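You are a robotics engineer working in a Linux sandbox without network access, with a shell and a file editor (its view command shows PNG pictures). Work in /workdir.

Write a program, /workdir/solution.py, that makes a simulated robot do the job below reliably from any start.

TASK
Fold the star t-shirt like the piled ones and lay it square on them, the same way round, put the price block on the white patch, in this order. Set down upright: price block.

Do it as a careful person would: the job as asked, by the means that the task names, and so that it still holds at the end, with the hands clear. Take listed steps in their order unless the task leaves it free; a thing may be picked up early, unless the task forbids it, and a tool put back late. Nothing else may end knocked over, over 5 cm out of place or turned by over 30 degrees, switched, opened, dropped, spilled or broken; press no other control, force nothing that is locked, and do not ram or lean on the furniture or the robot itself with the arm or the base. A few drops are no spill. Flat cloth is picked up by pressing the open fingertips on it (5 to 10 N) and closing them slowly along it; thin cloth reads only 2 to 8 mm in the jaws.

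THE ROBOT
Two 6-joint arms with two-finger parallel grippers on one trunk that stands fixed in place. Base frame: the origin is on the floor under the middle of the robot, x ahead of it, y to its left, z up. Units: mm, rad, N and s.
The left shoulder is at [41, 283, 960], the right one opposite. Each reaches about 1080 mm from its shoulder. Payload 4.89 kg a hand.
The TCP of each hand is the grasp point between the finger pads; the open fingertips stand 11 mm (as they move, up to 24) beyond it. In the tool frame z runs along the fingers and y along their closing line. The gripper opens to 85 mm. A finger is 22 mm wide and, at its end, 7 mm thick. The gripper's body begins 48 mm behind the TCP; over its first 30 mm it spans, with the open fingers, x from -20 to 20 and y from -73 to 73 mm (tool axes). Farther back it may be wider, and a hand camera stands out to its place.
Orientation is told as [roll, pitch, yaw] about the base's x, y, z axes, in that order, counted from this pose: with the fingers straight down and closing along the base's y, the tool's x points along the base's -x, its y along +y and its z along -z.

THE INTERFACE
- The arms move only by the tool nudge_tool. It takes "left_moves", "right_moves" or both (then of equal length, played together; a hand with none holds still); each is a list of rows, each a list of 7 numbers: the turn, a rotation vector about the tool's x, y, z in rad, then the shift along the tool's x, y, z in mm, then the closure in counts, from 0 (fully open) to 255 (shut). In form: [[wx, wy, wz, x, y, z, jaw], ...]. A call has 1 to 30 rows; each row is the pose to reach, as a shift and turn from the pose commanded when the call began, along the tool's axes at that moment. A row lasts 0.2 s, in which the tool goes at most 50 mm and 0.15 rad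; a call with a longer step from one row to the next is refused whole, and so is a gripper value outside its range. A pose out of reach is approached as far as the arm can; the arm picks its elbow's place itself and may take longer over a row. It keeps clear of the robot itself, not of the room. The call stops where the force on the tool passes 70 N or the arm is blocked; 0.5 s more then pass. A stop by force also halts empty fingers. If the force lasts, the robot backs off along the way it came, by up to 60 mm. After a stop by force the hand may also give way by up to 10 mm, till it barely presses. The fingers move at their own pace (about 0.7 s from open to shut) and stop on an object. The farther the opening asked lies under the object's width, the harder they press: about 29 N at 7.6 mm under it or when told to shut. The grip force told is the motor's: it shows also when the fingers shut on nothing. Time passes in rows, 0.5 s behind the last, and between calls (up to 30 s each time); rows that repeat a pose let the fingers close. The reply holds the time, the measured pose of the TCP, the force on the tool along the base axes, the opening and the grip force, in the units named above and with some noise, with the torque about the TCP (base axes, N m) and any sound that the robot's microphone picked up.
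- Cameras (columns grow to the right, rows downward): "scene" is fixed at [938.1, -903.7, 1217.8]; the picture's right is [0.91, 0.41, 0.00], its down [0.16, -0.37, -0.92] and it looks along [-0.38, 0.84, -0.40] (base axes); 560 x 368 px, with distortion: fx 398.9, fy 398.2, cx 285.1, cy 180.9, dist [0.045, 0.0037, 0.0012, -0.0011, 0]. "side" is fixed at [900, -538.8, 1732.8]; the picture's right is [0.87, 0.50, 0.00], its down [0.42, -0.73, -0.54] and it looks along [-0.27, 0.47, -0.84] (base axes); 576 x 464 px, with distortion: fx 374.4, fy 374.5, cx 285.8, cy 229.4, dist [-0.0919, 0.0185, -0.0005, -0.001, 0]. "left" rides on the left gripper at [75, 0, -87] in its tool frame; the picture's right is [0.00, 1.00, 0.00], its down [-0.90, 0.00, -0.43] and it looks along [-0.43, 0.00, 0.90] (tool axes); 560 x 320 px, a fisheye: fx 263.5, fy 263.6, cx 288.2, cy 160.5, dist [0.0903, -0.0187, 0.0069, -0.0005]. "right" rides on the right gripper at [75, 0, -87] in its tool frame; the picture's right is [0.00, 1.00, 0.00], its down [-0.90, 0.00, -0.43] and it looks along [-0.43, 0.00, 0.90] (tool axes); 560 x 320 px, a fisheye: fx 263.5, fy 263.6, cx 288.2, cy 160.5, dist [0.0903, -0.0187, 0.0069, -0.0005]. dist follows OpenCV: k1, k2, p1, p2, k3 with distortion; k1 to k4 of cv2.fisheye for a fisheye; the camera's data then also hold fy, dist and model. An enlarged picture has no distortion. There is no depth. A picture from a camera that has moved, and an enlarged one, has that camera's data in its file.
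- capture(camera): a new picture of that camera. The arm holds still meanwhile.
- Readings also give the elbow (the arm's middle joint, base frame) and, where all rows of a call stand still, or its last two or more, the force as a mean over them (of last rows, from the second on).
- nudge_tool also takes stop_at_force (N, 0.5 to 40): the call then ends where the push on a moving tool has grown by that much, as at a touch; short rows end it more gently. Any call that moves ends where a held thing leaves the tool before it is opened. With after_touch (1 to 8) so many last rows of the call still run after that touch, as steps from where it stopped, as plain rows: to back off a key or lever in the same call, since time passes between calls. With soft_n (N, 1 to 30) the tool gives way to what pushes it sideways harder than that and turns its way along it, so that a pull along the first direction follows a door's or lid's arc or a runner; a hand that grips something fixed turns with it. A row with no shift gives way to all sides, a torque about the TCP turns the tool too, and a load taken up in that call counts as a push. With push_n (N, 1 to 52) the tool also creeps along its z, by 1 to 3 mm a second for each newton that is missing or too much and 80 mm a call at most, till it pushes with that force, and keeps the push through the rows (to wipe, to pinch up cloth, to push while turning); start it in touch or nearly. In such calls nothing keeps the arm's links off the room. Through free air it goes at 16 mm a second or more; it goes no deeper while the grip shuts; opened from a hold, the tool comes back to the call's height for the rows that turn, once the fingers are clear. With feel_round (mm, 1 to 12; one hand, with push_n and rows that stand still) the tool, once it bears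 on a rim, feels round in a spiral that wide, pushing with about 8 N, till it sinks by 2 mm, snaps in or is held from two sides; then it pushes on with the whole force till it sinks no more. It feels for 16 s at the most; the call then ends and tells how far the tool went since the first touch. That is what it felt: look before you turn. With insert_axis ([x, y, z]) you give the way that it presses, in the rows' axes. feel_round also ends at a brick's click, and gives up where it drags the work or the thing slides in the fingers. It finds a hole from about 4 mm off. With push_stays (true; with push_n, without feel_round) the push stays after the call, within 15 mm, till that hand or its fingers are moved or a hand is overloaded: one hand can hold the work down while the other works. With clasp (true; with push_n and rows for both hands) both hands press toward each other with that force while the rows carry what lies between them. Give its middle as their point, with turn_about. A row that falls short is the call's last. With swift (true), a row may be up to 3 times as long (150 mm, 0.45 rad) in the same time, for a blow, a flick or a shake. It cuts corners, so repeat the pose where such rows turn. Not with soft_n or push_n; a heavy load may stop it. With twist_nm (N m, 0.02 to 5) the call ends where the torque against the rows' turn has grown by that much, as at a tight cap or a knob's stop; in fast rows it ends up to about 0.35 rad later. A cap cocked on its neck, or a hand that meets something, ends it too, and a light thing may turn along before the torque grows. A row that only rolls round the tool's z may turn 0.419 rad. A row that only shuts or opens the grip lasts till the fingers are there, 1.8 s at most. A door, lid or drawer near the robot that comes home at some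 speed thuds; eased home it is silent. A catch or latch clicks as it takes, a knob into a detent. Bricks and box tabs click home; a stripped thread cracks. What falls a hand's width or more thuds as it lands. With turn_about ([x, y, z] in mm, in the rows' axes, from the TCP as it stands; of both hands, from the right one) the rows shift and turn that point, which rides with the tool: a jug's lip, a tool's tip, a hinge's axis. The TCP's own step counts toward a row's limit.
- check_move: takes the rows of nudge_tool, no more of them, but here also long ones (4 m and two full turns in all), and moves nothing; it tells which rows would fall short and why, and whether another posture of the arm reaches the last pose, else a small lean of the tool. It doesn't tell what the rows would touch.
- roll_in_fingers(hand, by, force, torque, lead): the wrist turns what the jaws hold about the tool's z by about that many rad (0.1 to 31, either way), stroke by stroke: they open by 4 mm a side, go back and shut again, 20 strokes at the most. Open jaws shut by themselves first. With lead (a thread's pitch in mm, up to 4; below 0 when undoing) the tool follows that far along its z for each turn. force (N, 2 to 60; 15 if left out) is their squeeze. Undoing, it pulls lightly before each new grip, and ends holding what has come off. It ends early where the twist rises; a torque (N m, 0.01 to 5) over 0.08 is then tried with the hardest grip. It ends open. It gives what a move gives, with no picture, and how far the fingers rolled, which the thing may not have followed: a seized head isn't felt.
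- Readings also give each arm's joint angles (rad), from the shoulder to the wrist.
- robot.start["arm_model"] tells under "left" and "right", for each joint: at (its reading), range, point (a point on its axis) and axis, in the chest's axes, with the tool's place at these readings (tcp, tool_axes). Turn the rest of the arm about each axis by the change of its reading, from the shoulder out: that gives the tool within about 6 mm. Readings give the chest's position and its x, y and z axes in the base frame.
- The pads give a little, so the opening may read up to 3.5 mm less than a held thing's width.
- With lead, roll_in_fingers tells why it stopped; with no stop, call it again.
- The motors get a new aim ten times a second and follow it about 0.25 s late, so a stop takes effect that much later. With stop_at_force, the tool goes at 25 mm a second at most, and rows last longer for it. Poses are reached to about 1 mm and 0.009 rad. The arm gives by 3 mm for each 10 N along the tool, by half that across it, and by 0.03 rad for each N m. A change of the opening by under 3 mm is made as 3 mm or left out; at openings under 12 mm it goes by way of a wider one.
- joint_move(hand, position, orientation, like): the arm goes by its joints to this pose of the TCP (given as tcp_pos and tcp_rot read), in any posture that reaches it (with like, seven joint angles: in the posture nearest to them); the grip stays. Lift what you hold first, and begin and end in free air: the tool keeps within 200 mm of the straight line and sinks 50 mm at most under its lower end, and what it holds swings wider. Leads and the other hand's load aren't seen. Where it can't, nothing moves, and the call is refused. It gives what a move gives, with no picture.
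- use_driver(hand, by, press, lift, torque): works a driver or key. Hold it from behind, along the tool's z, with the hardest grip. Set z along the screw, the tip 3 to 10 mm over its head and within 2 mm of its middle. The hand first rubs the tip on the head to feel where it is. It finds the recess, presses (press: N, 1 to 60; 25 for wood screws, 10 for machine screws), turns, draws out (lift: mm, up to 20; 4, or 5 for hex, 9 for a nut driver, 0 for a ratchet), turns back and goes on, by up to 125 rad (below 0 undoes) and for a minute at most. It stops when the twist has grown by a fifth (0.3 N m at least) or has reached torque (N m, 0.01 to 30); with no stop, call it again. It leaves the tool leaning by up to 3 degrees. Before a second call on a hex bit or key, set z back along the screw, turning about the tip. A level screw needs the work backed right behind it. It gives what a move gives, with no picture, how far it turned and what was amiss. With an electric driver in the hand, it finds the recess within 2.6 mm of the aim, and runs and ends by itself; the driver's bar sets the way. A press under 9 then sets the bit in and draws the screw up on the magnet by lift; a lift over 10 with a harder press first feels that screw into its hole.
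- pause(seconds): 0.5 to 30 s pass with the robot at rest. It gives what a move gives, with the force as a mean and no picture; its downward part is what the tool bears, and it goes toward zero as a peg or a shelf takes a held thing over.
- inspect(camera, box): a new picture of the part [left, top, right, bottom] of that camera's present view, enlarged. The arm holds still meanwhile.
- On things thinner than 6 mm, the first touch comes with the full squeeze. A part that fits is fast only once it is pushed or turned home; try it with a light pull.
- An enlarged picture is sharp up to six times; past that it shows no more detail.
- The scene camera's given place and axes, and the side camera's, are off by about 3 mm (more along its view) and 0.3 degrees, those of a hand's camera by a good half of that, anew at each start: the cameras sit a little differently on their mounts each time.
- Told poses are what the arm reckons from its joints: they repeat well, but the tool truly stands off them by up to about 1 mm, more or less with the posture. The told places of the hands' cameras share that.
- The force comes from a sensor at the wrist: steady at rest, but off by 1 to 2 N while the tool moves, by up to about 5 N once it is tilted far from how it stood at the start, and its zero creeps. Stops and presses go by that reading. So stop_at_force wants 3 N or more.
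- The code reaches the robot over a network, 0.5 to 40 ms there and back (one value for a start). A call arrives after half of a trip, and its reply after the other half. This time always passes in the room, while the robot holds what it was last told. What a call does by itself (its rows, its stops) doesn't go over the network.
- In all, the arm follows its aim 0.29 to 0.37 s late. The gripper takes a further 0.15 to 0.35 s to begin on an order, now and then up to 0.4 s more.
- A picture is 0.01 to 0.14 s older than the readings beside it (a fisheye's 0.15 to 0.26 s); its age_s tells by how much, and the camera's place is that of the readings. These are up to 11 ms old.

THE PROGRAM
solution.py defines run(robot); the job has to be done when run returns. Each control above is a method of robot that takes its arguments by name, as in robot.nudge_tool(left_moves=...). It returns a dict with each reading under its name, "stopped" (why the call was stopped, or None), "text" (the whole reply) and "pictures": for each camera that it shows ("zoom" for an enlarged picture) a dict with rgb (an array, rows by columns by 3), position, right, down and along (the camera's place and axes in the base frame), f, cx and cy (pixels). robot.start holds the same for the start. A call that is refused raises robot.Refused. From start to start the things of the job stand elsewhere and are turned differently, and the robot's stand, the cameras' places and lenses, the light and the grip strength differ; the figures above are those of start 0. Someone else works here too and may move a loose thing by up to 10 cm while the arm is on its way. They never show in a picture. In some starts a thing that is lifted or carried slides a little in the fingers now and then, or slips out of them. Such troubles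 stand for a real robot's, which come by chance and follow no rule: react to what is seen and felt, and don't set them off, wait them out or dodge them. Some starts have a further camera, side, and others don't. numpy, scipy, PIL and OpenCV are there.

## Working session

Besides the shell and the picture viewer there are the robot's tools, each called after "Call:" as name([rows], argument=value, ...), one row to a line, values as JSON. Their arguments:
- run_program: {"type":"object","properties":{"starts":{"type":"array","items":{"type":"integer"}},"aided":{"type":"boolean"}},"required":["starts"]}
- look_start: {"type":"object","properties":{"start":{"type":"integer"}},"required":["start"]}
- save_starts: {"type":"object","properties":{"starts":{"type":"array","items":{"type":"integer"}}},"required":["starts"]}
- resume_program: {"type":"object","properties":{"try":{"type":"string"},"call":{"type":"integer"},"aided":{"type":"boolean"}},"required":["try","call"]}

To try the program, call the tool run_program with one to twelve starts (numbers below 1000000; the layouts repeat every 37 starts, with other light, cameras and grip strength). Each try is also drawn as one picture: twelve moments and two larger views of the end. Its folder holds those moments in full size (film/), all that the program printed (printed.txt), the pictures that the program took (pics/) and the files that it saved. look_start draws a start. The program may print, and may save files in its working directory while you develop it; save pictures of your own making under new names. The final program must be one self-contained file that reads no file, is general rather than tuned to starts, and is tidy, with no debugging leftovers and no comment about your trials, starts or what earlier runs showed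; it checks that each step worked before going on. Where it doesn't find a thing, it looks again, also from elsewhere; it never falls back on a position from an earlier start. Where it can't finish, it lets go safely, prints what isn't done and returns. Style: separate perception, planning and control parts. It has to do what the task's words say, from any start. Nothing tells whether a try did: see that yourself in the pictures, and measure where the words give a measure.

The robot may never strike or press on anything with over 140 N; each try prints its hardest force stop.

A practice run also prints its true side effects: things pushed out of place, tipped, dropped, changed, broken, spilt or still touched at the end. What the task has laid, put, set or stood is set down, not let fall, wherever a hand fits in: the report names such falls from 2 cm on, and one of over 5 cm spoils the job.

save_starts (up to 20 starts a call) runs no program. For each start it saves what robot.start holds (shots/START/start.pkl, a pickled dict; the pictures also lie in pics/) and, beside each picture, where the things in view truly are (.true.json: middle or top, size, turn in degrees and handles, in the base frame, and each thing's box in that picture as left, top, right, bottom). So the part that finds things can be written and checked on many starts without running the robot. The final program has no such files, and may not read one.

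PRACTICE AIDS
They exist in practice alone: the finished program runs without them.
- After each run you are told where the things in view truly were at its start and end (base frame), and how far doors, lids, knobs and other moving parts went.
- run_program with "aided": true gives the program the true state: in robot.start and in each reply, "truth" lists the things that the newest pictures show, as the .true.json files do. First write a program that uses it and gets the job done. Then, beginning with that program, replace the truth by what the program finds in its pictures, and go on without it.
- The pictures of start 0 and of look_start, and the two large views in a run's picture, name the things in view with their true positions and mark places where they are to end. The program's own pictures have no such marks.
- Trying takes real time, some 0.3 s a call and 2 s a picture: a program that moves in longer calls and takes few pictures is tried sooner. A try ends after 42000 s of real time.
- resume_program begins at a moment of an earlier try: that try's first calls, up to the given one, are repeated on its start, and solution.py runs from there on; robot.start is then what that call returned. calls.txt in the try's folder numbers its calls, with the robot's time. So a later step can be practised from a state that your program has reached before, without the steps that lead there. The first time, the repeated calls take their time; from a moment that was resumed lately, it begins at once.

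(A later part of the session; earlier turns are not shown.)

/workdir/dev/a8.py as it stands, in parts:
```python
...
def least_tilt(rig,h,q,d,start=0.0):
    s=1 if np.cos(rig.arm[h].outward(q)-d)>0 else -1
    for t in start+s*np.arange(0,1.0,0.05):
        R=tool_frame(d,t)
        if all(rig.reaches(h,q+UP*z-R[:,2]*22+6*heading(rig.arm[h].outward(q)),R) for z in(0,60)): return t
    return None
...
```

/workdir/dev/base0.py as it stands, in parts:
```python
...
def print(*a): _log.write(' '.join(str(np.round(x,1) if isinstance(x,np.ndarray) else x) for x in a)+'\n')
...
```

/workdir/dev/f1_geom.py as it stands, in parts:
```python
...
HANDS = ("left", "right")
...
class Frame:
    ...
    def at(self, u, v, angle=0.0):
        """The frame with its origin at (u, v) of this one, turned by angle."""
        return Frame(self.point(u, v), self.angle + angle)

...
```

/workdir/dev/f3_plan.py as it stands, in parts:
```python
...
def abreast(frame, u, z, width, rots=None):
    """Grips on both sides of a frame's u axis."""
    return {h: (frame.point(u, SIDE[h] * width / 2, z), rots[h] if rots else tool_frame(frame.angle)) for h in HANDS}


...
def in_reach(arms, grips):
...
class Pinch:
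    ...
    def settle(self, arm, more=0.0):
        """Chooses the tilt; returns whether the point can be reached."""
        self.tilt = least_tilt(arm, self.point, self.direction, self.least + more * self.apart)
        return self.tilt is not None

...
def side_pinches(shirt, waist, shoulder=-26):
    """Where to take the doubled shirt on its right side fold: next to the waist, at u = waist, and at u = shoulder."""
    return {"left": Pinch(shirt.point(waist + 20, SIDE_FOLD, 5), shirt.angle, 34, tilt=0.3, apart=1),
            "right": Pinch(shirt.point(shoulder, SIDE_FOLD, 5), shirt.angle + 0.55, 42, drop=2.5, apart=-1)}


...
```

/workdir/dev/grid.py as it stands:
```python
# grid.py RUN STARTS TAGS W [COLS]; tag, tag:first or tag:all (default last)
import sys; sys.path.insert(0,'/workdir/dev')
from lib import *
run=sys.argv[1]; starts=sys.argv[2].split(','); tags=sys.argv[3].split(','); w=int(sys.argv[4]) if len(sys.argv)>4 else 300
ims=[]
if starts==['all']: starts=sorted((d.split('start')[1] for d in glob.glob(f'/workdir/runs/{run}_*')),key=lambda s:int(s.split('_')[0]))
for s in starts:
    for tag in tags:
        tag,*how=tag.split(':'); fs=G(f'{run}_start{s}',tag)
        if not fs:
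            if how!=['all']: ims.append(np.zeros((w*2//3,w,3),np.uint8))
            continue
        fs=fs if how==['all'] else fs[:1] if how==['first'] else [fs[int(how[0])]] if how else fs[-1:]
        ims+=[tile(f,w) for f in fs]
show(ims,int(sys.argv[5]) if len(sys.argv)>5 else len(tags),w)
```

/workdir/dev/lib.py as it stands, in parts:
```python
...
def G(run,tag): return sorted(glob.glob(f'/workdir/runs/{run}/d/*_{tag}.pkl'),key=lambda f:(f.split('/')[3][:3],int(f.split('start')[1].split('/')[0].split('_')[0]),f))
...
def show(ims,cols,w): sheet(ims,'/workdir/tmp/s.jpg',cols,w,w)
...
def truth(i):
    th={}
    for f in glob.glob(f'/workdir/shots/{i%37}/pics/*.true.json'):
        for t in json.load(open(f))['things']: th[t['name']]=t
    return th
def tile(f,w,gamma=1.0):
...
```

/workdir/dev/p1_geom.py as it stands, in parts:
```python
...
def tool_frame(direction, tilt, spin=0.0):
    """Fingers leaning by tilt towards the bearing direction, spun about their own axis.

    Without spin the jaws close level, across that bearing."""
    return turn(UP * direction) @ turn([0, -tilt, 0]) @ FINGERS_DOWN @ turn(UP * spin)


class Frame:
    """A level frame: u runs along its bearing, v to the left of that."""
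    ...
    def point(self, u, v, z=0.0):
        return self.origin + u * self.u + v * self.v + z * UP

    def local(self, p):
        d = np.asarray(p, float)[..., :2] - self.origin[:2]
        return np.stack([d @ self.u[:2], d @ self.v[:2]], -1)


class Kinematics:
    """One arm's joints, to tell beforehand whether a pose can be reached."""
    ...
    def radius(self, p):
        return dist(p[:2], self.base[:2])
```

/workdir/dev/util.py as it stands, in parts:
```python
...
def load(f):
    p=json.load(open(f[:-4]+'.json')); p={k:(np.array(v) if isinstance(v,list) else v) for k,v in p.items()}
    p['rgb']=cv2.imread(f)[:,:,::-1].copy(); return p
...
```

```bash
cd /workdir; cat > tmp/t_reach.py <<'E'
import sys; sys.path.insert(0,'/workdir/dev')
from lib import *
import collections
def setup(i):
    st=pickle.load(open(f'/workdir/shots/{i}/start.pkl','rb')); arms={h:Kinematics(st['arm_model'][h],np.array(st['chest position'])) for h in HANDS}
    pa=truth(i)['white patch']; B=Frame(pa['top'],np.radians(pa['yaw']+90)); A=np.pi/4 if abs(B.angle)>0.5 else 0
    T=Frame([*pa['top'][:2],740],A).at(-60,-150 if i==12 else 0); return arms,T,B
if __name__=='__main__':
  for i in range(37):
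    arms,T,B=setup(i)
    rots={"left": tool_frame(T.angle), "right": tool_frame(T.angle + np.pi / 2)}; lane=T.at(0,395)
    f=lambda z,l=lane:next((u for u in range(460,0,-10) if in_reach(arms,abreast(l,u,z,380,rots))),0)
    print(i,T.origin[:2].round(),round(T.angle,2),'bases',[T.local(arms[h].base).round().tolist() for h in HANDS],'far',f(380),f(220),'low',f(22),'lane-60',f(380,T.at(0,335)))
E
python3 tmp/t_reach.py; python3 dev/grid.py 025 all double_up:first 300 6; cp tmp/s.jpg tmp/s1.jpg;  python3 dev/grid.py 024 all double_up:first 300 6; python3 -c "
import cv2,numpy as np
cv2.imwrite('/workdir/tmp/s.jpg',np.vstack([cv2.imread('/workdir/tmp/s1.jpg'),cv2.imread('/workdir/tmp/s.jpg')]))"
```

```text
0 [ 592. -204.] 0.0 bases [[-532.0, 624.0], [-532.0, -216.0]] far 440 440 low 440 lane-60 460
1 [ 688. -326.] 0.0 bases [[-628.0, 746.0], [-628.0, -94.0]] far 390 390 low 390 lane-60 400
2 [ 594. -197.] 0.0 bases [[-534.0, 617.0], [-534.0, -223.0]] far 440 440 low 440 lane-60 460
3 [ 596. -275.] 0.0 bases [[-536.0, 695.0], [-536.0, -145.0]] far 460 460 low 460 lane-60 460
4 [ 639. -272.] 0.0 bases [[-579.0, 692.0], [-579.0, -148.0]] far 420 420 low 420 lane-60 440
5 [ 645. -199.] 0.0 bases [[-585.0, 619.0], [-585.0, -221.0]] far 390 390 low 390 lane-60 410
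6 [ 540. -208.] 0.0 bases [[-480.0, 628.0], [-480.0, -212.0]] far 460 460 low 460 lane-60 460
7 [ 594. -140.] 0.0 bases [[-534.0, 560.0], [-534.0, -280.0]] far 410 410 low 410 lane-60 440
8 [554. 275.] 0.79 bases [[-246.0, 452.0], [-840.0, -142.0]] far 160 160 low 160 lane-60 180
9 [ 498. -324.] 0.0 bases [[-438.0, 744.0], [-438.0, -96.0]] far 460 460 low 460 lane-60 460
10 [ 549. -213.] 0.0 bases [[-489.0, 633.0], [-489.0, -207.0]] far 460 460 low 460 lane-60 460
11 [ 502. -170.] 0.0 bases [[-442.0, 590.0], [-442.0, -250.0]] far 460 460 low 460 lane-60 460
12 [600. -33.] 0.0 bases [[-540.0, 453.0], [-540.0, -387.0]] far 340 340 low 340 lane-60 380
13 [ 652. -170.] 0.0 bases [[-592.0, 590.0], [-592.0, -250.0]] far 370 370 low 370 lane-60 390
14 [ 700. -289.] 0.0 bases [[-640.0, 709.0], [-640.0, -131.0]] far 370 370 low 370 lane-60 380
15 [ 639. -240.] 0.0 bases [[-579.0, 660.0], [-579.0, -180.0]] far 410 410 low 410 lane-60 430
16 [ 546. -222.] 0.0 bases [[-486.0, 642.0], [-486.0, -198.0]] far 460 460 low 460 lane-60 460
17 [ 545. -115.] 0.0 bases [[-485.0, 535.0], [-485.0, -305.0]] far 450 450 low 450 lane-60 460
18 [ 701. -102.] 0.0 bases [[-641.0, 522.0], [-641.0, -318.0]] far 280 280 low 280 lane-60 310
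19 [ 649. -140.] 0.0 bases [[-589.0, 560.0], [-589.0, -280.0]] far 350 350 low 350 lane-60 380
20 [ 646. -277.] 0.0 bases [[-586.0, 697.0], [-586.0, -143.0]] far 420 420 low 420 lane-60 430
21 [ 646. -330.] 0.0 bases [[-586.0, 750.0], [-586.0, -90.0]] far 430 430 low 430 lane-60 450
22 [ 648. -260.] 0.0 bases [[-588.0, 680.0], [-588.0, -160.0]] far 410 410 low 410 lane-60 430
23 [ 498. -173.] 0.0 bases [[-438.0, 593.0], [-438.0, -247.0]] far 460 460 low 460 lane-60 460
24 [ 652. -270.] 0.0 bases [[-592.0, 690.0], [-592.0, -150.0]] far 410 410 low 410 lane-60 430
25 [ 594. -236.] 0.0 bases [[-534.0, 656.0], [-534.0, -184.0]] far 450 450 low 450 lane-60 460
26 [ 649. -247.] 0.0 bases [[-589.0, 667.0], [-589.0, -173.0]] far 400 400 low 400 lane-60 420
27 [ 545. -251.] 0.0 bases [[-485.0, 671.0], [-485.0, -169.0]] far 460 460 low 460 lane-60 460
28 [447.  36.] 0.0 bases [[-387.0, 384.0], [-387.0, -456.0]] far 440 440 low 440 lane-60 460
29 [ 693. -237.] 0.0 bases [[-633.0, 657.0], [-633.0, -183.0]] far 350 350 low 350 lane-60 380
30 [ 552. -320.] 0.0 bases [[-492.0, 740.0], [-492.0, -100.0]] far 460 460 low 460 lane-60 460
31 [ 547. -273.] 0.0 bases [[-487.0, 693.0], [-487.0, -147.0]] far 460 460 low 460 lane-60 460
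32 [550. 215.] 0.79 bases [[-201.0, 492.0], [-795.0, -102.0]] far 220 220 low 220 lane-60 240
33 [ 543. -181.] 0.0 bases [[-483.0, 601.0], [-483.0, -239.0]] far 460 460 low 460 lane-60 460
34 [ 702. -220.] 0.0 bases [[-642.0, 640.0], [-642.0, -200.0]] far 340 340 low 340 lane-60 360
35 [ 594. -140.] 0.0 bases [[-534.0, 560.0], [-534.0, -280.0]] far 410 410 low 410 lane-60 440
36 [ 694. -241.] 0.0 bases [[-634.0, 661.0], [-634.0, -179.0]] far 350 350 low 350 lane-60 380Traceback (most recent call last):
  File "/workdir/dev/grid.py", line 15, in <module>
    show(ims,int(sys.argv[5]) if len(sys.argv)>5 else len(tags),w)
    ~~~~^^^^^^^^^^^^^^^^^^^^^^^^^^^^^^^^^^^^^^^^^^^^^^^^^^^^^^^^^^
  File "/workdir/dev/lib.py", line 23, in show
    def show(ims,cols,w): sheet(ims,'/workdir/tmp/s.jpg',cols,w,w)
                          ~~~~~^^^^^^^^^^^^^^^^^^^^^^^^^^^^^^^^^^^
  File "/workdir/dev/sheet.py", line 17, in sheet
    cv2.imwrite(out,np.vstack(rows))
                    ~~~~~~~~~^^^^^^
    return _nx.concatenate(arrs, 0, dtype=dtype, casting=casting)
           ~~~~~~~~~~~~~~~^^^^^^^^^^^^^^^^^^^^^^^^^^^^^^^^^^^^^^^
ValueError: need at least one array to concatenate
```

```bash
cd /workdir; ls runs | cut -c1-3 | uniq -c | tail -5; python3 dev/grid.py 026 all double_up:first 300 6; python3 -c "
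import cv2,numpy as np
cv2.imwrite('/workdir/tmp/s.jpg',np.vstack([cv2.imread('/workdir/tmp/s1.jpg'),cv2.imread('/workdir/tmp/s.jpg')]))"
```

```text
     12 021
     12 022
     12 023
     12 025
     12 026
```

View /workdir/tmp/s.jpg

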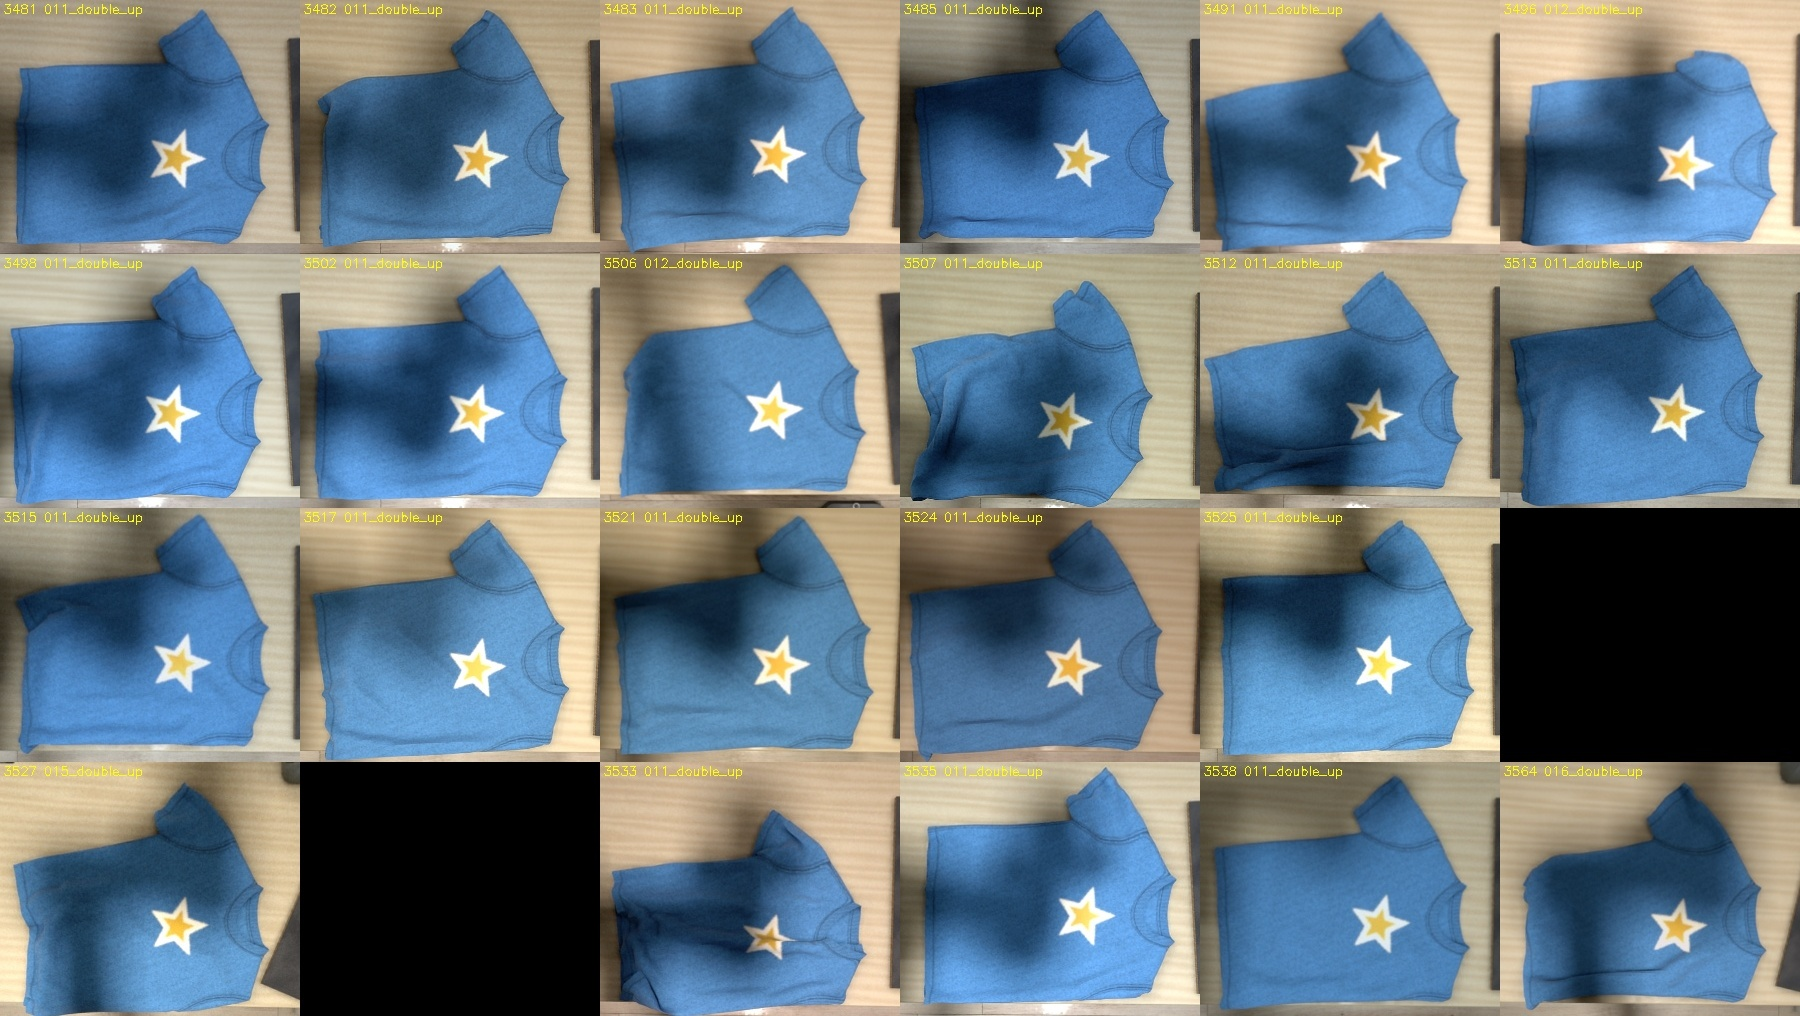

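```bash
cd /workdir; cat > tmp/t_tens.py <<'E'
import glob,re,numpy as np,sys
for d in sorted(glob.glob('/workdir/runs/02[56]_*')):
    L=open(d+'/log.txt').read().split('\n'); out=[]
    def tens(l):
        m=re.findall(r'[lr]:(\[.*?\]) F(\[.*?\]) gap ([\d.]+)',l)
        if len(m)<2: return '-'
        (p,f,g),(q,h,k)=[[np.array(eval(x)) for x in y] for y in m]; e=(q-p)/np.linalg.norm(q-p)
        return f'{(f-h)@e/2:.1f}({np.linalg.norm(q-p):.0f})'
    for st,n in(('== lay_flat',3),('== double_up',3),('== lay_on_pile',6)):
        if st not in L: continue
        i=L.index(st); j=next((k for k in range(i,len(L)) if L[k].startswith('pinch True')),None)
        if j is None: continue
        out.append(st[3:6]+' '+' '.join(tens(l) for l in L[j+1:j+1+n] if 't=' in l)+' g'+'/'.join(re.findall(r'gap ([\d.]+)',L[j-1])))
    print(d[-4:],int(d[-4:])%37,' | '.join(out))
E
python3 tmp/t_tens.py; grep -n -A14 "def draw_taut" dev/old4/f*.py
```

```text
3481 3 lay 2.3(376) 1.8(371) 0.0(376) g2.5 | dou 0.3(264) 0.4(276) g2.8/3.9 | lay 1.5(186) 0.6(183) g2.0/3.9
3482 4 lay 2.8(377) 1.3(373) 0.2(377) g2.3 | dou 0.1(245) -0.3(256) g3.9/2.0 | lay 1.9(183) 2.3(188) 2.7(194) 2.7(194) g3.9/4.3
3483 5 lay 0.4(378) 0.2(371) 0.1(376) g1.9 | dou 1.3(260) 0.5(269) g4.1/4.1 | lay 0.9(193) 0.8(186) 1.4(196) 0.9(193) g2.9/4.8
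3485 7 lay 0.8(373) 1.0(371) 0.1(373) g3.1 | dou -0.0(257) -0.2(266) g4.0/4.0 | lay 0.7(189) 0.9(180) 2.0(188) 1.0(184) g2.1/4.4
3491 13 lay -0.7(376) 0.7(372) -0.6(375) g3.6 | dou 0.4(250) -0.1(264) g4.3/5.0 | lay -0.3(185) 1.5(187) 1.5(192) 0.7(189) g2.0/3.6
3496 18 lay 1.4(377) 0.8(371) -0.0(375) g2.9 | dou  g3.6/3.2 | lay 0.0(200) 0.1(433) - g3.2/2.5
3498 20 lay 3.1(377) 2.4(372) 0.6(376) g2.3 | dou -0.6(261) -0.4(273) g4.0/2.9 | lay 1.5(194) 1.7(193) 2.0(200) 2.0(201) g3.6/6.0
3502 24 lay 1.3(374) 1.3(372) -0.1(374) g2.6 | dou -1.6(258) -0.7(272) g2.9/2.9 | lay 1.5(190) 4.8(184) 4.6(189) 3.7(190) g4.5/4.5
3506 28 lay 1.2(379) 1.3(370) -0.9(374) g3.7 | dou 0.3(258) 0.1(262) g2.4/3.1 | lay 2.4(190) 0.4(180) 1.7(190) 0.7(184) g2.7/6.1
3507 29 lay 3.5(375) 3.3(368) 0.7(374) g1.9 | dou  g3.8/3.8 | lay 0.8(181) 2.5(175) 2.9(178) 1.0(180) g3.8/3.8
3512 34 lay 3.1(376) 1.8(372) 0.5(376) g2.0 | dou  g3.2/4.5 | lay 1.9(183) 1.5(174) 2.2(178) 1.0(177) g2.8/5.5
3513 35 lay 0.8(377) 1.6(373) -0.3(376) g2.3 | dou -0.2(268) -0.1(276) g4.0/3.6 | lay 0.0(188) 3.2(186) 3.2(192) 2.3(188) g3.2/4.4
3515 0 lay -0.3(376) 0.1(371) -0.6(376) g1.9 | dou 0.8(258) -0.0(265) g4.9/4.1 | lay 2.2(531) - - - g6.5
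3517 2 lay 2.7(375) 1.7(372) 0.5(375) g2.0 | dou 0.1(262) 0.4(271) g4.8/4.4 | lay 2.0(188) 1.8(187) 2.9(192) 1.5(186) g2.0/4.8
3521 6 lay -0.2(371) 0.2(371) -0.6(377) g2.4 | dou 0.1(263) -0.1(268) g4.0/3.2 | lay 1.1(188) 1.2(189) 2.0(192) 1.3(183) g3.2/3.6
3524 9 lay 2.2(374) 2.0(372) 0.1(378) g2.8 | dou -0.2(253) -0.2(260) g4.0/4.0 | lay 0.1(530) - - - g4.0
3525 10 lay 1.4(371) 1.1(371) 0.0(375) g2.4 | dou 0.8(274) 0.3(279) g4.3/5.2 | lay 1.1(183) 1.0(188) 2.3(193) 0.8(188) g4.0/3.6
3526 11 lay -1.3(557) - g3.2
3527 12 lay 1.5(380) 1.0(369) -0.3(373) g2.0 | dou -0.5(256) -0.4(266) g4.4/3.6 | lay 0.9(189) 2.0(182) 3.8(189) 2.2(185) g3.6/4.8
3531 16 lay 0.1(545) - g2.9
3533 18 lay 0.9(376) 1.0(370) 0.2(374) g2.0 | dou  g2.7/3.9 | lay 0.9(180) 1.9(168) 1.9(173) 0.7(170) g3.9/5.5
3535 20 lay 1.9(371) 1.1(372) 0.5(375) g2.0 | dou -0.3(264) -0.1(277) g4.0/3.3 | lay 0.1(194) -0.0(416) - g4.0/2.9
3538 23 lay 1.7(375) 1.5(373) -0.3(377) g2.0 | dou 0.5(260) 0.2(262) g3.6/2.8 | lay 0.3(528) - - - g5.3
3564 12 lay 2.7(380) 1.8(370) 0.2(375) g3.3 | dou 0.3(230) g4.0/3.6 | lay 1.3(179) 0.5(165) 1.8(175) 0.7(171) g2.6/4.3
dev/old4/f5_job.py:232:    def draw_taut(self):
dev/old4/f5_job.py-233-        """Moves the right hand away from the left one till the shirt pulls at it. Returns the width to hold it at."""
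dev/old4/f5_job.py-234-        rig = self.rig
dev/old4/f5_job.py-235-        line = rig.tip("right") - rig.tip("left")
dev/old4/f5_job.py-236-        end = rig.aim["right"][0] + unit(line) * (510 - np.linalg.norm(line))
dev/old4/f5_job.py-237-        rig.move({"right": [(end,)]}, 25, stop_at_force=3)
dev/old4/f5_job.py-238-        return dist(rig.tip("left"), rig.tip("right")) - 10
dev/old4/f5_job.py-239-
dev/old4/f5_job.py-240-    def lay_askew(self, length):
dev/old4/f5_job.py-241-        """Lays the shirt down by two corners, of which the left hand keeps its own. Returns the frame between them."""
dev/old4/f5_job.py-242-        rig, table = self.rig, self.site.table
dev/old4/f5_job.py-243-        place, width = hanging_place(self.arms, table), min(450, length + 20)
dev/old4/f5_job.py-244-        rig.carry(askew_lay(self.arms, table, place, width)[0], 240, rest=1)
dev/old4/f5_job.py-245-        if self.tip_hand == "right":
dev/old4/f5_job.py-246-            width = max(width, self.draw_taut())
```

```bash
cd /workdir; python3 dev/grid.py 025 all lay_on_pile:1,piled:first 225 8; cp tmp/s.jpg tmp/s1.jpg; python3 dev/grid.py 026 3517,3521,3524,3525,3527,3533,3535,3564 lay_on_pile,piled:first 225 8; python3 -c "
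import cv2,numpy as np
cv2.imwrite('/workdir/tmp/s.jpg',np.vstack([cv2.imread('/workdir/tmp/s1.jpg'),cv2.imread('/workdir/tmp/s.jpg')]))"
```

```text
(no output)
```

View /workdir/tmp/s.jpg

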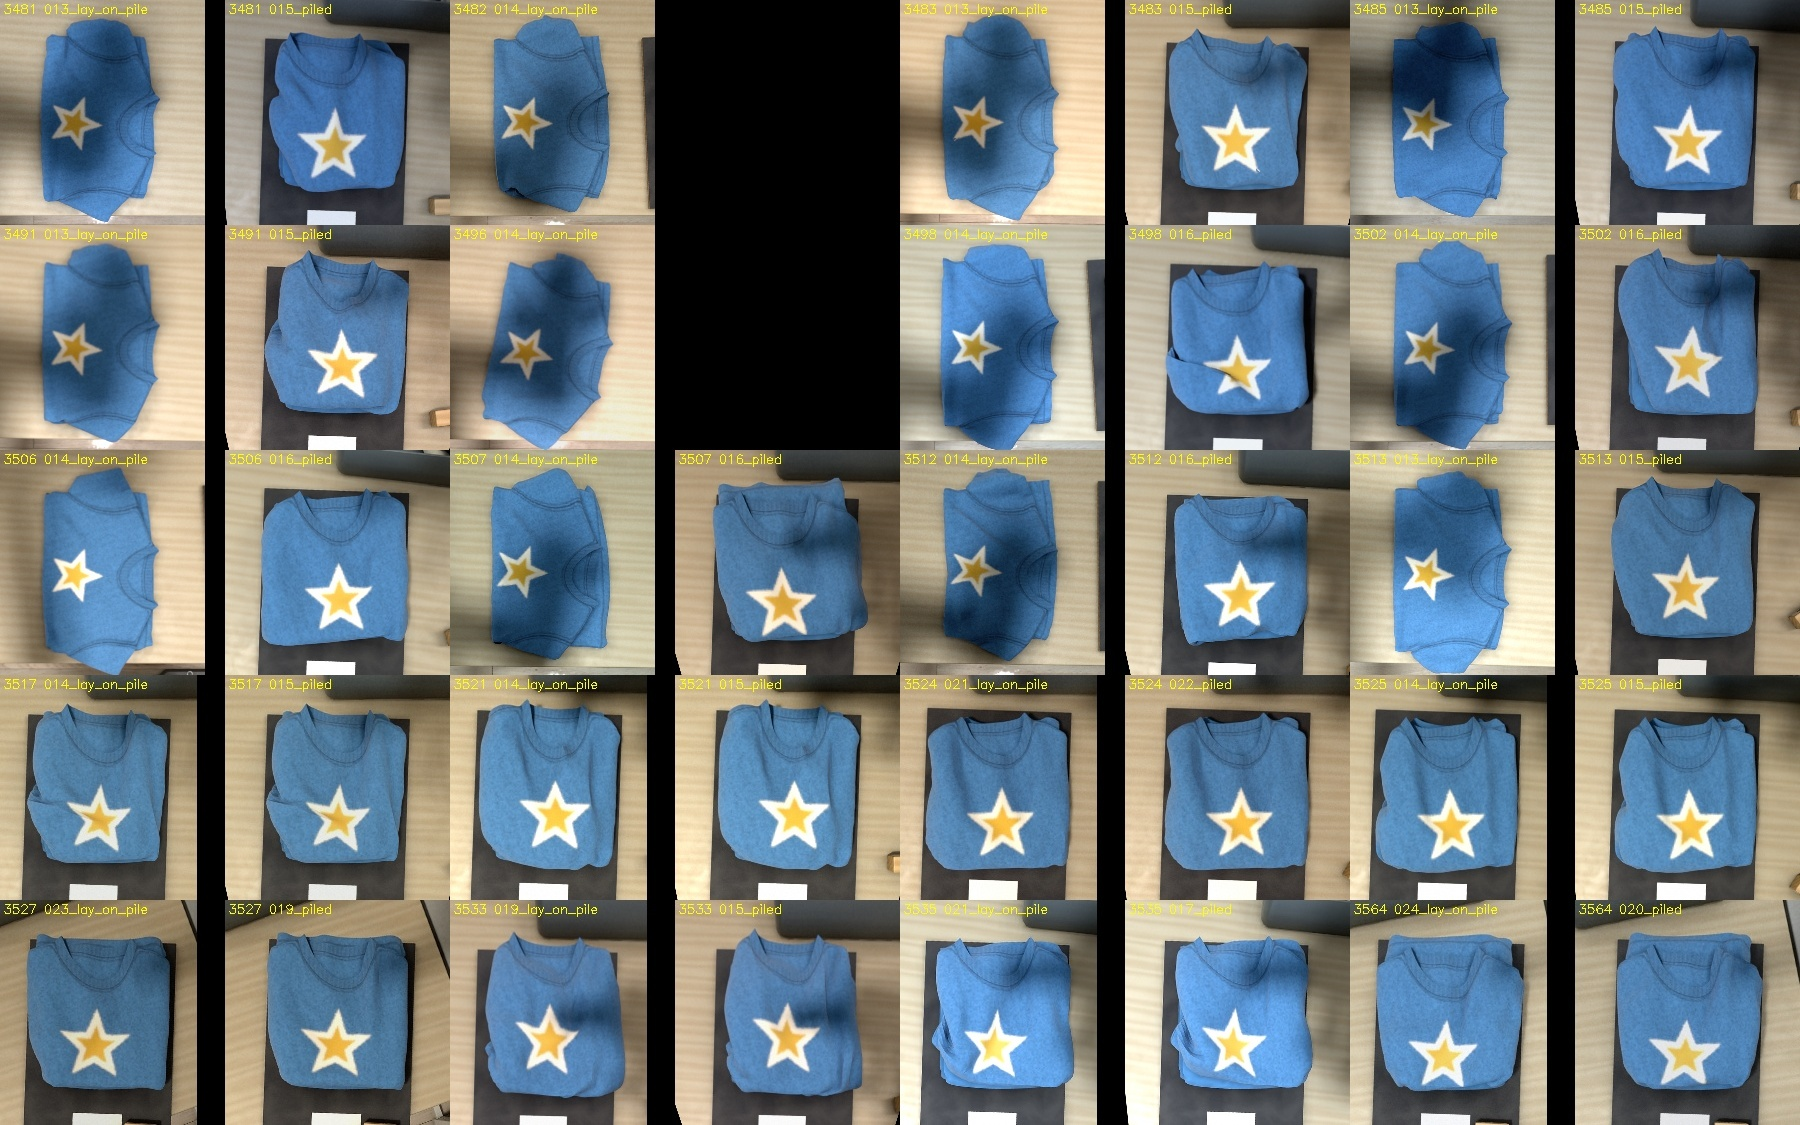

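```bash
cd /workdir; cat > tmp/t_tilt.py <<'E'
import sys; sys.path.insert(0,'/workdir/tmp')
from t_reach import *
for i in range(37):
    if i in(8,32,12): continue
    arms,T,B=setup(i); a=arms['left']; out=[]
    for sh in(0,40,60,80,100,120):
        c=B.point(170-92,-89+sh,40); t=least_tilt(a,c,B.angle,0.3); out.append(f"{a.radius(c):.0f}:{t and round(t,2)}")
    # right pinch tilt for fold places
    o2=[]
    for v in(410,440,480,520):
        ps=side_pinches(T.at(178,v,-np.pi/2).at(220,15),-220); ps['left'].least=0.55
        o2.append('/'.join(str(round(p.tilt,2)) if p.settle(arms[h]) else '-' for h,p in ps.items()))
    print(i,*out,'|',*o2)
E
python3 tmp/t_tilt.py; for s in 3507 3512; do awk '/== double_up/,/== slide_board/' runs/025_start$s/log.txt | cut -c1-150 | grep -v check | head -12; done;  awk '/== double_up/,/== slide_board/' runs/026_start3564/log.txt | cut -c1-150 | grep -v check | head -12
```

```text
0 979:0.45 950:0.3 936:0.3 922:0.3 908:0.3 895:0.3 | 0.55/0.0 0.55/0.0 0.55/0.0 0.55/0.0
1 1133:None 1103:None 1089:None 1074:None 1060:None 1046:None | 0.55/0.0 0.55/0.0 0.55/0.0 0.55/0.0
2 975:0.45 947:0.3 933:0.3 920:0.3 907:0.3 894:0.3 | 0.55/0.0 0.55/0.0 0.55/0.0 0.55/0.0
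3 1034:None 1003:0.75 988:0.55 973:0.45 958:0.35 943:0.3 | 0.55/0.0 0.55/0.0 0.55/0.0 0.55/0.0
4 1060:None 1031:None 1016:0.85 1002:0.65 988:0.5 974:0.4 | 0.55/0.0 0.55/0.0 0.55/0.0 0.55/0.0
5 1012:0.65 985:0.45 972:0.4 959:0.3 947:0.3 935:0.3 | 0.55/0.0 0.55/0.0 0.55/0.0 0.55/0.0
6 947:0.3 918:0.3 903:0.3 889:0.3 876:0.3 862:0.3 | 0.55/0.0 0.55/0.0 0.55/0.0 0.55/0.0
7 935:0.3 907:0.3 893:0.3 880:0.3 867:0.3 854:0.3 | 0.55/0.0 0.55/0.0 0.55/0.0 0.55/0.0
9 1013:None 981:0.55 965:0.45 950:0.3 935:0.3 919:0.3 | 0.55/0.0 0.55/0.0 0.55/0.0 0.55/0.0
10 956:0.35 926:0.3 911:0.3 897:0.3 882:0.3 868:0.3 | 0.55/0.0 0.55/0.0 0.55/0.0 0.55/0.0
11 893:0.3 863:0.3 848:0.3 834:0.3 820:0.3 806:0.3 | 0.55/0.0 0.55/0.0 0.55/0.0 0.55/0.0
13 997:0.55 970:0.4 957:0.3 944:0.3 932:0.3 919:0.3 | 0.55/0.0 0.55/0.0 0.55/0.0 0.55/0.0
14 1115:None 1085:None 1071:None 1056:None 1042:None 1028:None | 0.55/0.0 0.55/0.0 0.55/0.0 0.55/0.0
15 1037:None 1009:0.65 995:0.55 981:0.45 968:0.35 955:0.3 | 0.55/0.0 0.55/0.0 0.55/0.0 0.55/0.0
16 961:0.4 929:0.3 913:0.3 897:0.3 882:0.3 867:0.3 | 0.55/0.0 0.55/0.0 0.55/0.0 0.55/0.0
17 881:0.3 855:0.3 842:0.3 830:0.3 818:0.3 806:0.3 | 0.55/0.0 0.55/0.0 0.55/0.0 0.55/0.0
18 990:0.45 966:0.35 954:0.3 943:0.3 932:0.3 921:0.3 | 0.55/- 0.55/- 0.55/- 0.55/-
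19 975:0.4 948:0.3 936:0.3 923:0.3 911:0.3 899:0.3 | 0.55/0.0 0.55/0.0 0.55/0.0 0.55/-0.25
20 1069:None 1038:None 1023:None 1008:0.75 993:0.6 979:0.45 | 0.55/0.0 0.55/0.0 0.55/0.0 0.55/0.0
21 1108:None 1078:None 1063:None 1048:None 1033:None 1019:0.9 | 0.55/0.0 0.55/0.0 0.55/0.0 0.55/0.0
22 1058:None 1029:None 1015:0.75 1001:0.6 987:0.5 974:0.4 | 0.55/0.0 0.55/0.0 0.55/0.0 0.55/0.0
23 893:0.3 863:0.3 848:0.3 834:0.3 820:0.3 806:0.3 | 0.55/0.0 0.55/0.0 0.55/0.0 0.55/0.0
24 1067:None 1039:None 1024:None 1011:0.7 997:0.55 983:0.45 | 0.55/0.0 0.55/0.0 0.55/0.0 0.55/0.0
25 1003:0.65 975:0.4 961:0.35 948:0.3 935:0.3 922:0.3 | 0.55/0.0 0.55/0.0 0.55/0.0 0.55/0.0
26 1049:None 1020:None 1006:0.65 992:0.55 978:0.45 965:0.35 | 0.55/0.0 0.55/0.0 0.55/0.0 0.55/0.0
27 983:0.6 951:0.35 935:0.3 920:0.3 904:0.3 889:0.3 | 0.55/0.0 0.55/0.0 0.55/0.0 0.55/0.0
28 707:0.3 679:0.3 666:0.3 653:0.3 640:0.3 628:0.3 | 0.55/0.0 0.55/0.0 0.55/0.0 0.55/-0.15
29 1073:None 1045:None 1032:None 1019:0.7 1006:0.6 993:0.5 | 0.55/0.0 0.55/0.0 0.55/0.0 0.55/0.0
30 1041:None 1010:None 994:0.65 979:0.5 964:0.4 948:0.3 | 0.55/0.0 0.55/0.0 0.55/0.0 0.55/0.0
31 1001:0.7 972:0.45 957:0.35 943:0.3 928:0.3 915:0.3 | 0.55/0.0 0.55/0.0 0.55/0.0 0.55/0.0
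33 928:0.3 899:0.3 885:0.3 871:0.3 858:0.3 844:0.3 | 0.55/0.0 0.55/0.0 0.55/0.0 0.55/0.0
34 1068:None 1041:None 1028:0.85 1015:0.65 1002:0.55 990:0.45 | 0.55/0.0 0.55/0.0 0.55/0.0 0.55/-0.05
35 934:0.3 907:0.3 894:0.3 881:0.3 869:0.3 856:0.3 | 0.55/0.0 0.55/0.0 0.55/0.0 0.55/0.0
36 1076:None 1049:None 1035:None 1022:0.75 1009:0.6 996:0.5 | 0.55/0.0 0.55/0.0 0.55/0.0 0.55/0.0
== double_up
   t=119.9 r=2269 n=13 l:[780, 131, 1169] F[-0.6, -0.1, 0.8] gap 84.8 r:[701, -257, 978] F[0.2, 0.2, 0.3] gap 85.1  
   truth [[254, 607], [-3, 595], [49, 331], [369, 300], [126, 212]] 0.77 top 40.0
seek the star [([822, -49, 741], -93.1), '']
flat hem -417.05 [array([-216.        ,  136.52360439]), array([-216.        , -115.74339394])]
   t=122.9 r=2274 n=10 l:[966, 160, 836] F[-0.7, -0.6, 1.2] gap 31.7 r:[717, 174, 831] F[0.2, 0.2, 0.5] gap 32.0  
   t=124.3 r=2294 n=3 l:[967, 160, 767] F[-0.8, -0.2, 2.6] gap 31.7 r:[718, 174, 767] F[-2.2, -1.3, 11.2] gap 32.3  
   t=137.2 r=2717 n=9 l:[967, 159, 767] F[0.3, -0.4, 6.3] gap 4.5 r:[718, 174, 768] F[-0.3, 0.6, 5.8] gap 3.8  
   t=138.8 r=2767 n=5 l:[967, 160, 788] F[0.1, -0.7, 0.1] gap 3.8 r:[718, 173, 789] F[-0.5, -0.1, -0.5] gap 3.8  
pinch True {'left': 0.15, 'right': 0.0}
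tilts {'left': 0.39, 'right': 0.28}
   t=143.9 r=2903 n=16 l:[1004, -22, 1007] F[-1.0, -0.9, 0.4] gap 3.8 r:[760, -42, 1015] F[-0.6, 0.4, 0.1] gap 3.8  
== double_up
   t=117.7 r=2257 n=13 l:[779, 145, 1169] F[0.0, -1.0, -0.2] gap 85.2 r:[706, -245, 979] F[-0.2, 0.4, 0.3] gap 85.2  
   truth [[228, 616], [14, 602], [88, 279], [377, 313], [153, 191]] 0.79 top 43.0
seek the star [([859, -50, 741], -81.9), '']
flat hem -436.62 [array([-216.        ,  135.78167957]), array([-216.        ,  -97.28939109])]
   t=120.3 r=2261 n=9 l:[960, 184, 836] F[0.2, -1.4, 0.2] gap 32.0 r:[726, 149, 833] F[-0.3, 0.1, 0.3] gap 32.5  
   t=121.5 r=2276 n=3 l:[960, 183, 767] F[0.5, -1.1, 1.8] gap 32.0 r:[727, 149, 768] F[-0.7, 0.5, 9.0] gap 32.8  
   t=129.6 r=2531 n=9 l:[960, 183, 767] F[-0.5, -0.8, 8.0] gap 5.5 r:[727, 149, 769] F[0.8, -0.8, 7.1] gap 5.5  
   t=131.8 r=2596 n=5 l:[960, 183, 787] F[-0.3, -1.5, -0.6] gap 3.2 r:[727, 148, 789] F[-0.5, 0.3, -0.1] gap 4.5  
pinch True {'left': 0.15, 'right': 0.25}
tilts {'left': 0.39, 'right': 0.24}
   t=136.7 r=2726 n=17 l:[1005, -46, 1005] F[1.2, -0.2, -0.2] gap 3.2 r:[781, -68, 1016] F[0.3, -0.2, -0.1] gap 3.2  
== double_up
   t=176.1 r=2606 n=13 l:[747, 337, 1203] F[-0.2, -0.3, 0.2] gap 85.1 r:[604, -57, 976] F[-0.2, 0.1, -0.3] gap 85.1  
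   truth [[200, 578], [16, 582], [96, 260], [376, 305], [148, 188]] 0.77 top 38.0
seek the star [([755, 130, 740], -82.3), '']
flat hem -435.61 [array([-218.        ,  135.44494768]), array([-218.        ,  -96.13492081])]
   t=178.6 r=2611 n=9 l:[861, 364, 833] F[0.2, -0.1, 0.7] gap 31.7 r:[626, 332, 832] F[-0.4, -0.4, 0.1] gap 32.3  
   t=179.9 r=2630 n=3 l:[860, 364, 766] F[-1.1, 0.0, 5.6] gap 31.7 r:[626, 332, 768] F[0.1, -1.0, 10.1] gap 32.7  
   t=187.9 r=2890 n=9 l:[861, 364, 766] F[0.5, -1.2, 6.5] gap 4.0 r:[626, 332, 769] F[-1.0, -1.7, 6.3] gap 5.0  
   t=189.5 r=2945 n=5 l:[860, 364, 787] F[0.0, -0.2, -0.3] gap 4.0 r:[625, 332, 789] F[0.1, -0.2, -0.2] gap 3.6  
pinch True {'left': 0.0, 'right': 0.2}
tilts {'left': 0.0, 'right': 0.55}
   t=192.8 r=3026 n=15 l:[912, 140, 1015] F[-0.5, 0.2, 0.6] gap 4.0 r:[682, 126, 1016] F[0.1, -0.1, -0.3] gap 2.6  d out of reach, approached as far a
```

```bash
cd /workdir; for r in 020 021 022 023; do f=$(ls -d runs/${r}_* | head -1); echo "--- $r"; grep -E "choices = |back = |^STROKE|^SIDE_LEANS" -A0 $f/solution.py | cut -c1-170; for d in runs/${r}_*; do s=${d##*start}; echo -n "$s L$((s%37)) $(awk '/== lay_on_pile/,/PILED/' $d/log.txt | grep tilts | head -2 | sed "s/tilts //; s/'left': //; s/'right': //" | tr -d '\n '); "; done; echo; done; awk '/^def pile_lay/,/^def [a-oq-z]/' $(ls -d runs/021_* | head -1)/solution.py | tail -22; python3 - <<'E'
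import sys; sys.path.insert(0,'/workdir/dev')
from lib import *
ims=[]
for r in('021','022','023'):
    for d in sorted(glob.glob(f'/workdir/runs/{r}_*')):
        fs=G(os.path.basename(d),'piled')
        if fs: ims.append(tile(fs[0],225))
show(ims,8,225)
E
```

```text
--- 020
SIDE_LEANS = [{"left": left, "right": right} for left, right in ((0, 0), (0.3, 0.2), (0.55, 0.35), (0.8, 0.5))]
--
STROKE = {"left": [(5, 335), (174, 168), (60, 110), (-20, 55), (-88, 24)],
--
    back = min(least_tilt(arms["left"], goal.point(-half, stroke[-1, 0, 0]), goal.angle, 0.3) or 0.7, 0.7)
    choices = (back, 0, 0.3), (0.3, 0.2, 0.3), (0.15, 0.35, 0.3), (0, 0.55, 0.4), (0, 0.8, 0.5)
3331 L1 ; 
--- 021
SIDE_LEANS = [{"left": left, "right": right} for left, right in ((0, 0), (0.3, 0.2), (0.55, 0.35), (0.8, 0.5))]
--
STROKE = {"left": [(-25, 335), (144, 168), (60, 110), (-20, 55), (-88, 24)],
--
    back = min(least_tilt(arms["left"], goal.point(-half, stroke[-1, 0, 0]), goal.angle, 0.3) or 0.7, 0.7)
    choices = (back, 0, 0.3), (0.3, 0.2, 0.3), (0.15, 0.35, 0.3), (0, 0.55, 0.4), (0, 0.8, 0.5)
3367 L0 {0.3,0.25}; 3369 L2 ; 3370 L3 ; 3371 L4 {0.32,0.25}; 3372 L5 ; 3373 L6 {0.3,0.15}{0.35,0.3}; 3374 L7 {0.3,0.4}{0.3,0.3}; 3376 L9 {0.3,0.0}{0.0,0.0}; 3377 L10 {0.3,0.15}{0.45,0.3}; 3378 L11 {0.3,0.05}{0.3,0.3}; 3380 L13 {0.3,0.45}{0.65,0.31}; 3382 L15 {0.3,0.3}{0.97,0.3}; 
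--- 022
SIDE_LEANS = [{"left": left, "right": right} for left, right in ((0, 0), (0.3, 0.2), (0.55, 0.35), (0.8, 0.5))]
--
STROKE = {"left": [(-12, 335), (158, 168), (60, 110), (-20, 55), (-88, 24)],
--
    back = min(least_tilt(arms["left"], goal.point(-half, stroke[-1, 0, 0]), goal.angle, 0.3) or 0.7, 0.7)
    choices = (back, 0, 0.3), (0.3, 0.2, 0.3), (0.15, 0.35, 0.3), (0, 0.55, 0.4), (0, 0.8, 0.5)
3404 L0 {0.3,0.25}{0.55,0.3}; 3405 L1 ; 3407 L3 ; 3408 L4 {0.34,0.3}{0.64,0.3}; 3413 L9 {0.3,0.0}{0.55,0.3}; 3418 L14 {0.34,0.35}{0.98,0.38}; 3421 L17 ; 3423 L19 ; 3425 L21 ; 3432 L28 ; 3433 L29 ; 3440 L36 {0.39,0.45}{0.95,0.38}; 
--- 023
SIDE_LEANS = [{"left": left, "right": right} for left, right in ((0, 0), (0.3, 0.2), (0.55, 0.35), (0.8, 0.5))]
--
STROKE = {"left": [(0, 335), (170, 168), (68, 110), (-12, 55), (-80, 24)],
--
    back = min(least_tilt(arms["left"], goal.point(-half, stroke[-1, 0, 0]), goal.angle, 0.3) or 0.7, 0.7)
    choices = (back, 0, 0.3), (0.3, 0.2, 0.3), (0.15, 0.35, 0.3), (0, 0.55, 0.4), (0, 0.8, 0.5)
3441 L0 {0.3,0.3}{0.5,0.3}; 3442 L1 {0.36,0.55}{0.8,0.38}; 3444 L3 ; 3455 L14 {0.36,0.5}{1.06,0.42}; 3458 L17 {0.3,0.25}{0.3,0.3}; 3459 L18 {0.35,0.63}{0.5,0.47}; 3460 L19 {0.3,0.5}{0.4,0.31}; 3462 L21 {0.32,0.25}{0.95,0.31}; 3467 L26 {0.32,0.35}{0.7,0.31}; 3469 L28 {0.3,0.35}{0.3,0.3}; 3470 L29 {0.39,0.45}{0.82,0.38}; 3474 L33 ; 
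        if dist(stroke[-1], stroke[-2]) < 15:
            stroke = stroke[:-1]

    def grips(frame, spots, share=0.0, back=0.0):
        """Both ends at their (v, z), with the hands that share of the way from their first tilts to their last."""
        return {"left": (frame.point(-half, *spots[0]), tool_frame(frame.angle, left.tilt * (1 - share) + back * share)),
                "right": (frame.point(half, *spots[1]),
                          tool_frame(frame.angle + twist * (1 - 0.7 * share), right.tilt * (1 - share)))}

    def carry(back):
        first, last, swing = start.point(0, 110), goal.point(0, stroke[0, 1, 0]), wrap(goal.angle - start.angle)
        steps = [grips(start.under(first + s * (last - first), s * swing), [(0, high)] * 2, s, back) for s in np.arange(1, 7) / 6]
        return steps + [grips(goal, spots, 1.0, back) for spots in stroke]

    rise = [grips(start, [spot] * 2) for spot in ((0, 90), (70, 220), (110, high - 30))]
    back = min(least_tilt(arms["left"], goal.point(-half, stroke[-1, 0, 0]), goal.angle, 0.3) or 0.7, 0.7)
    choices = (back, 0, 0.3), (0.3, 0.2, 0.3), (0.15, 0.35, 0.3), (0, 0.55, 0.4), (0, 0.8, 0.5)
    return (ways_apart(arms, site.table, ((rise, leans) for leans in SIDE_LEANS)),
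            ways_apart(arms, site.table, ((carry(tilt), dict(zip(HANDS, leans))) for tilt, *leans in choices)), end)


def wall_grips(arm, tubs):
```

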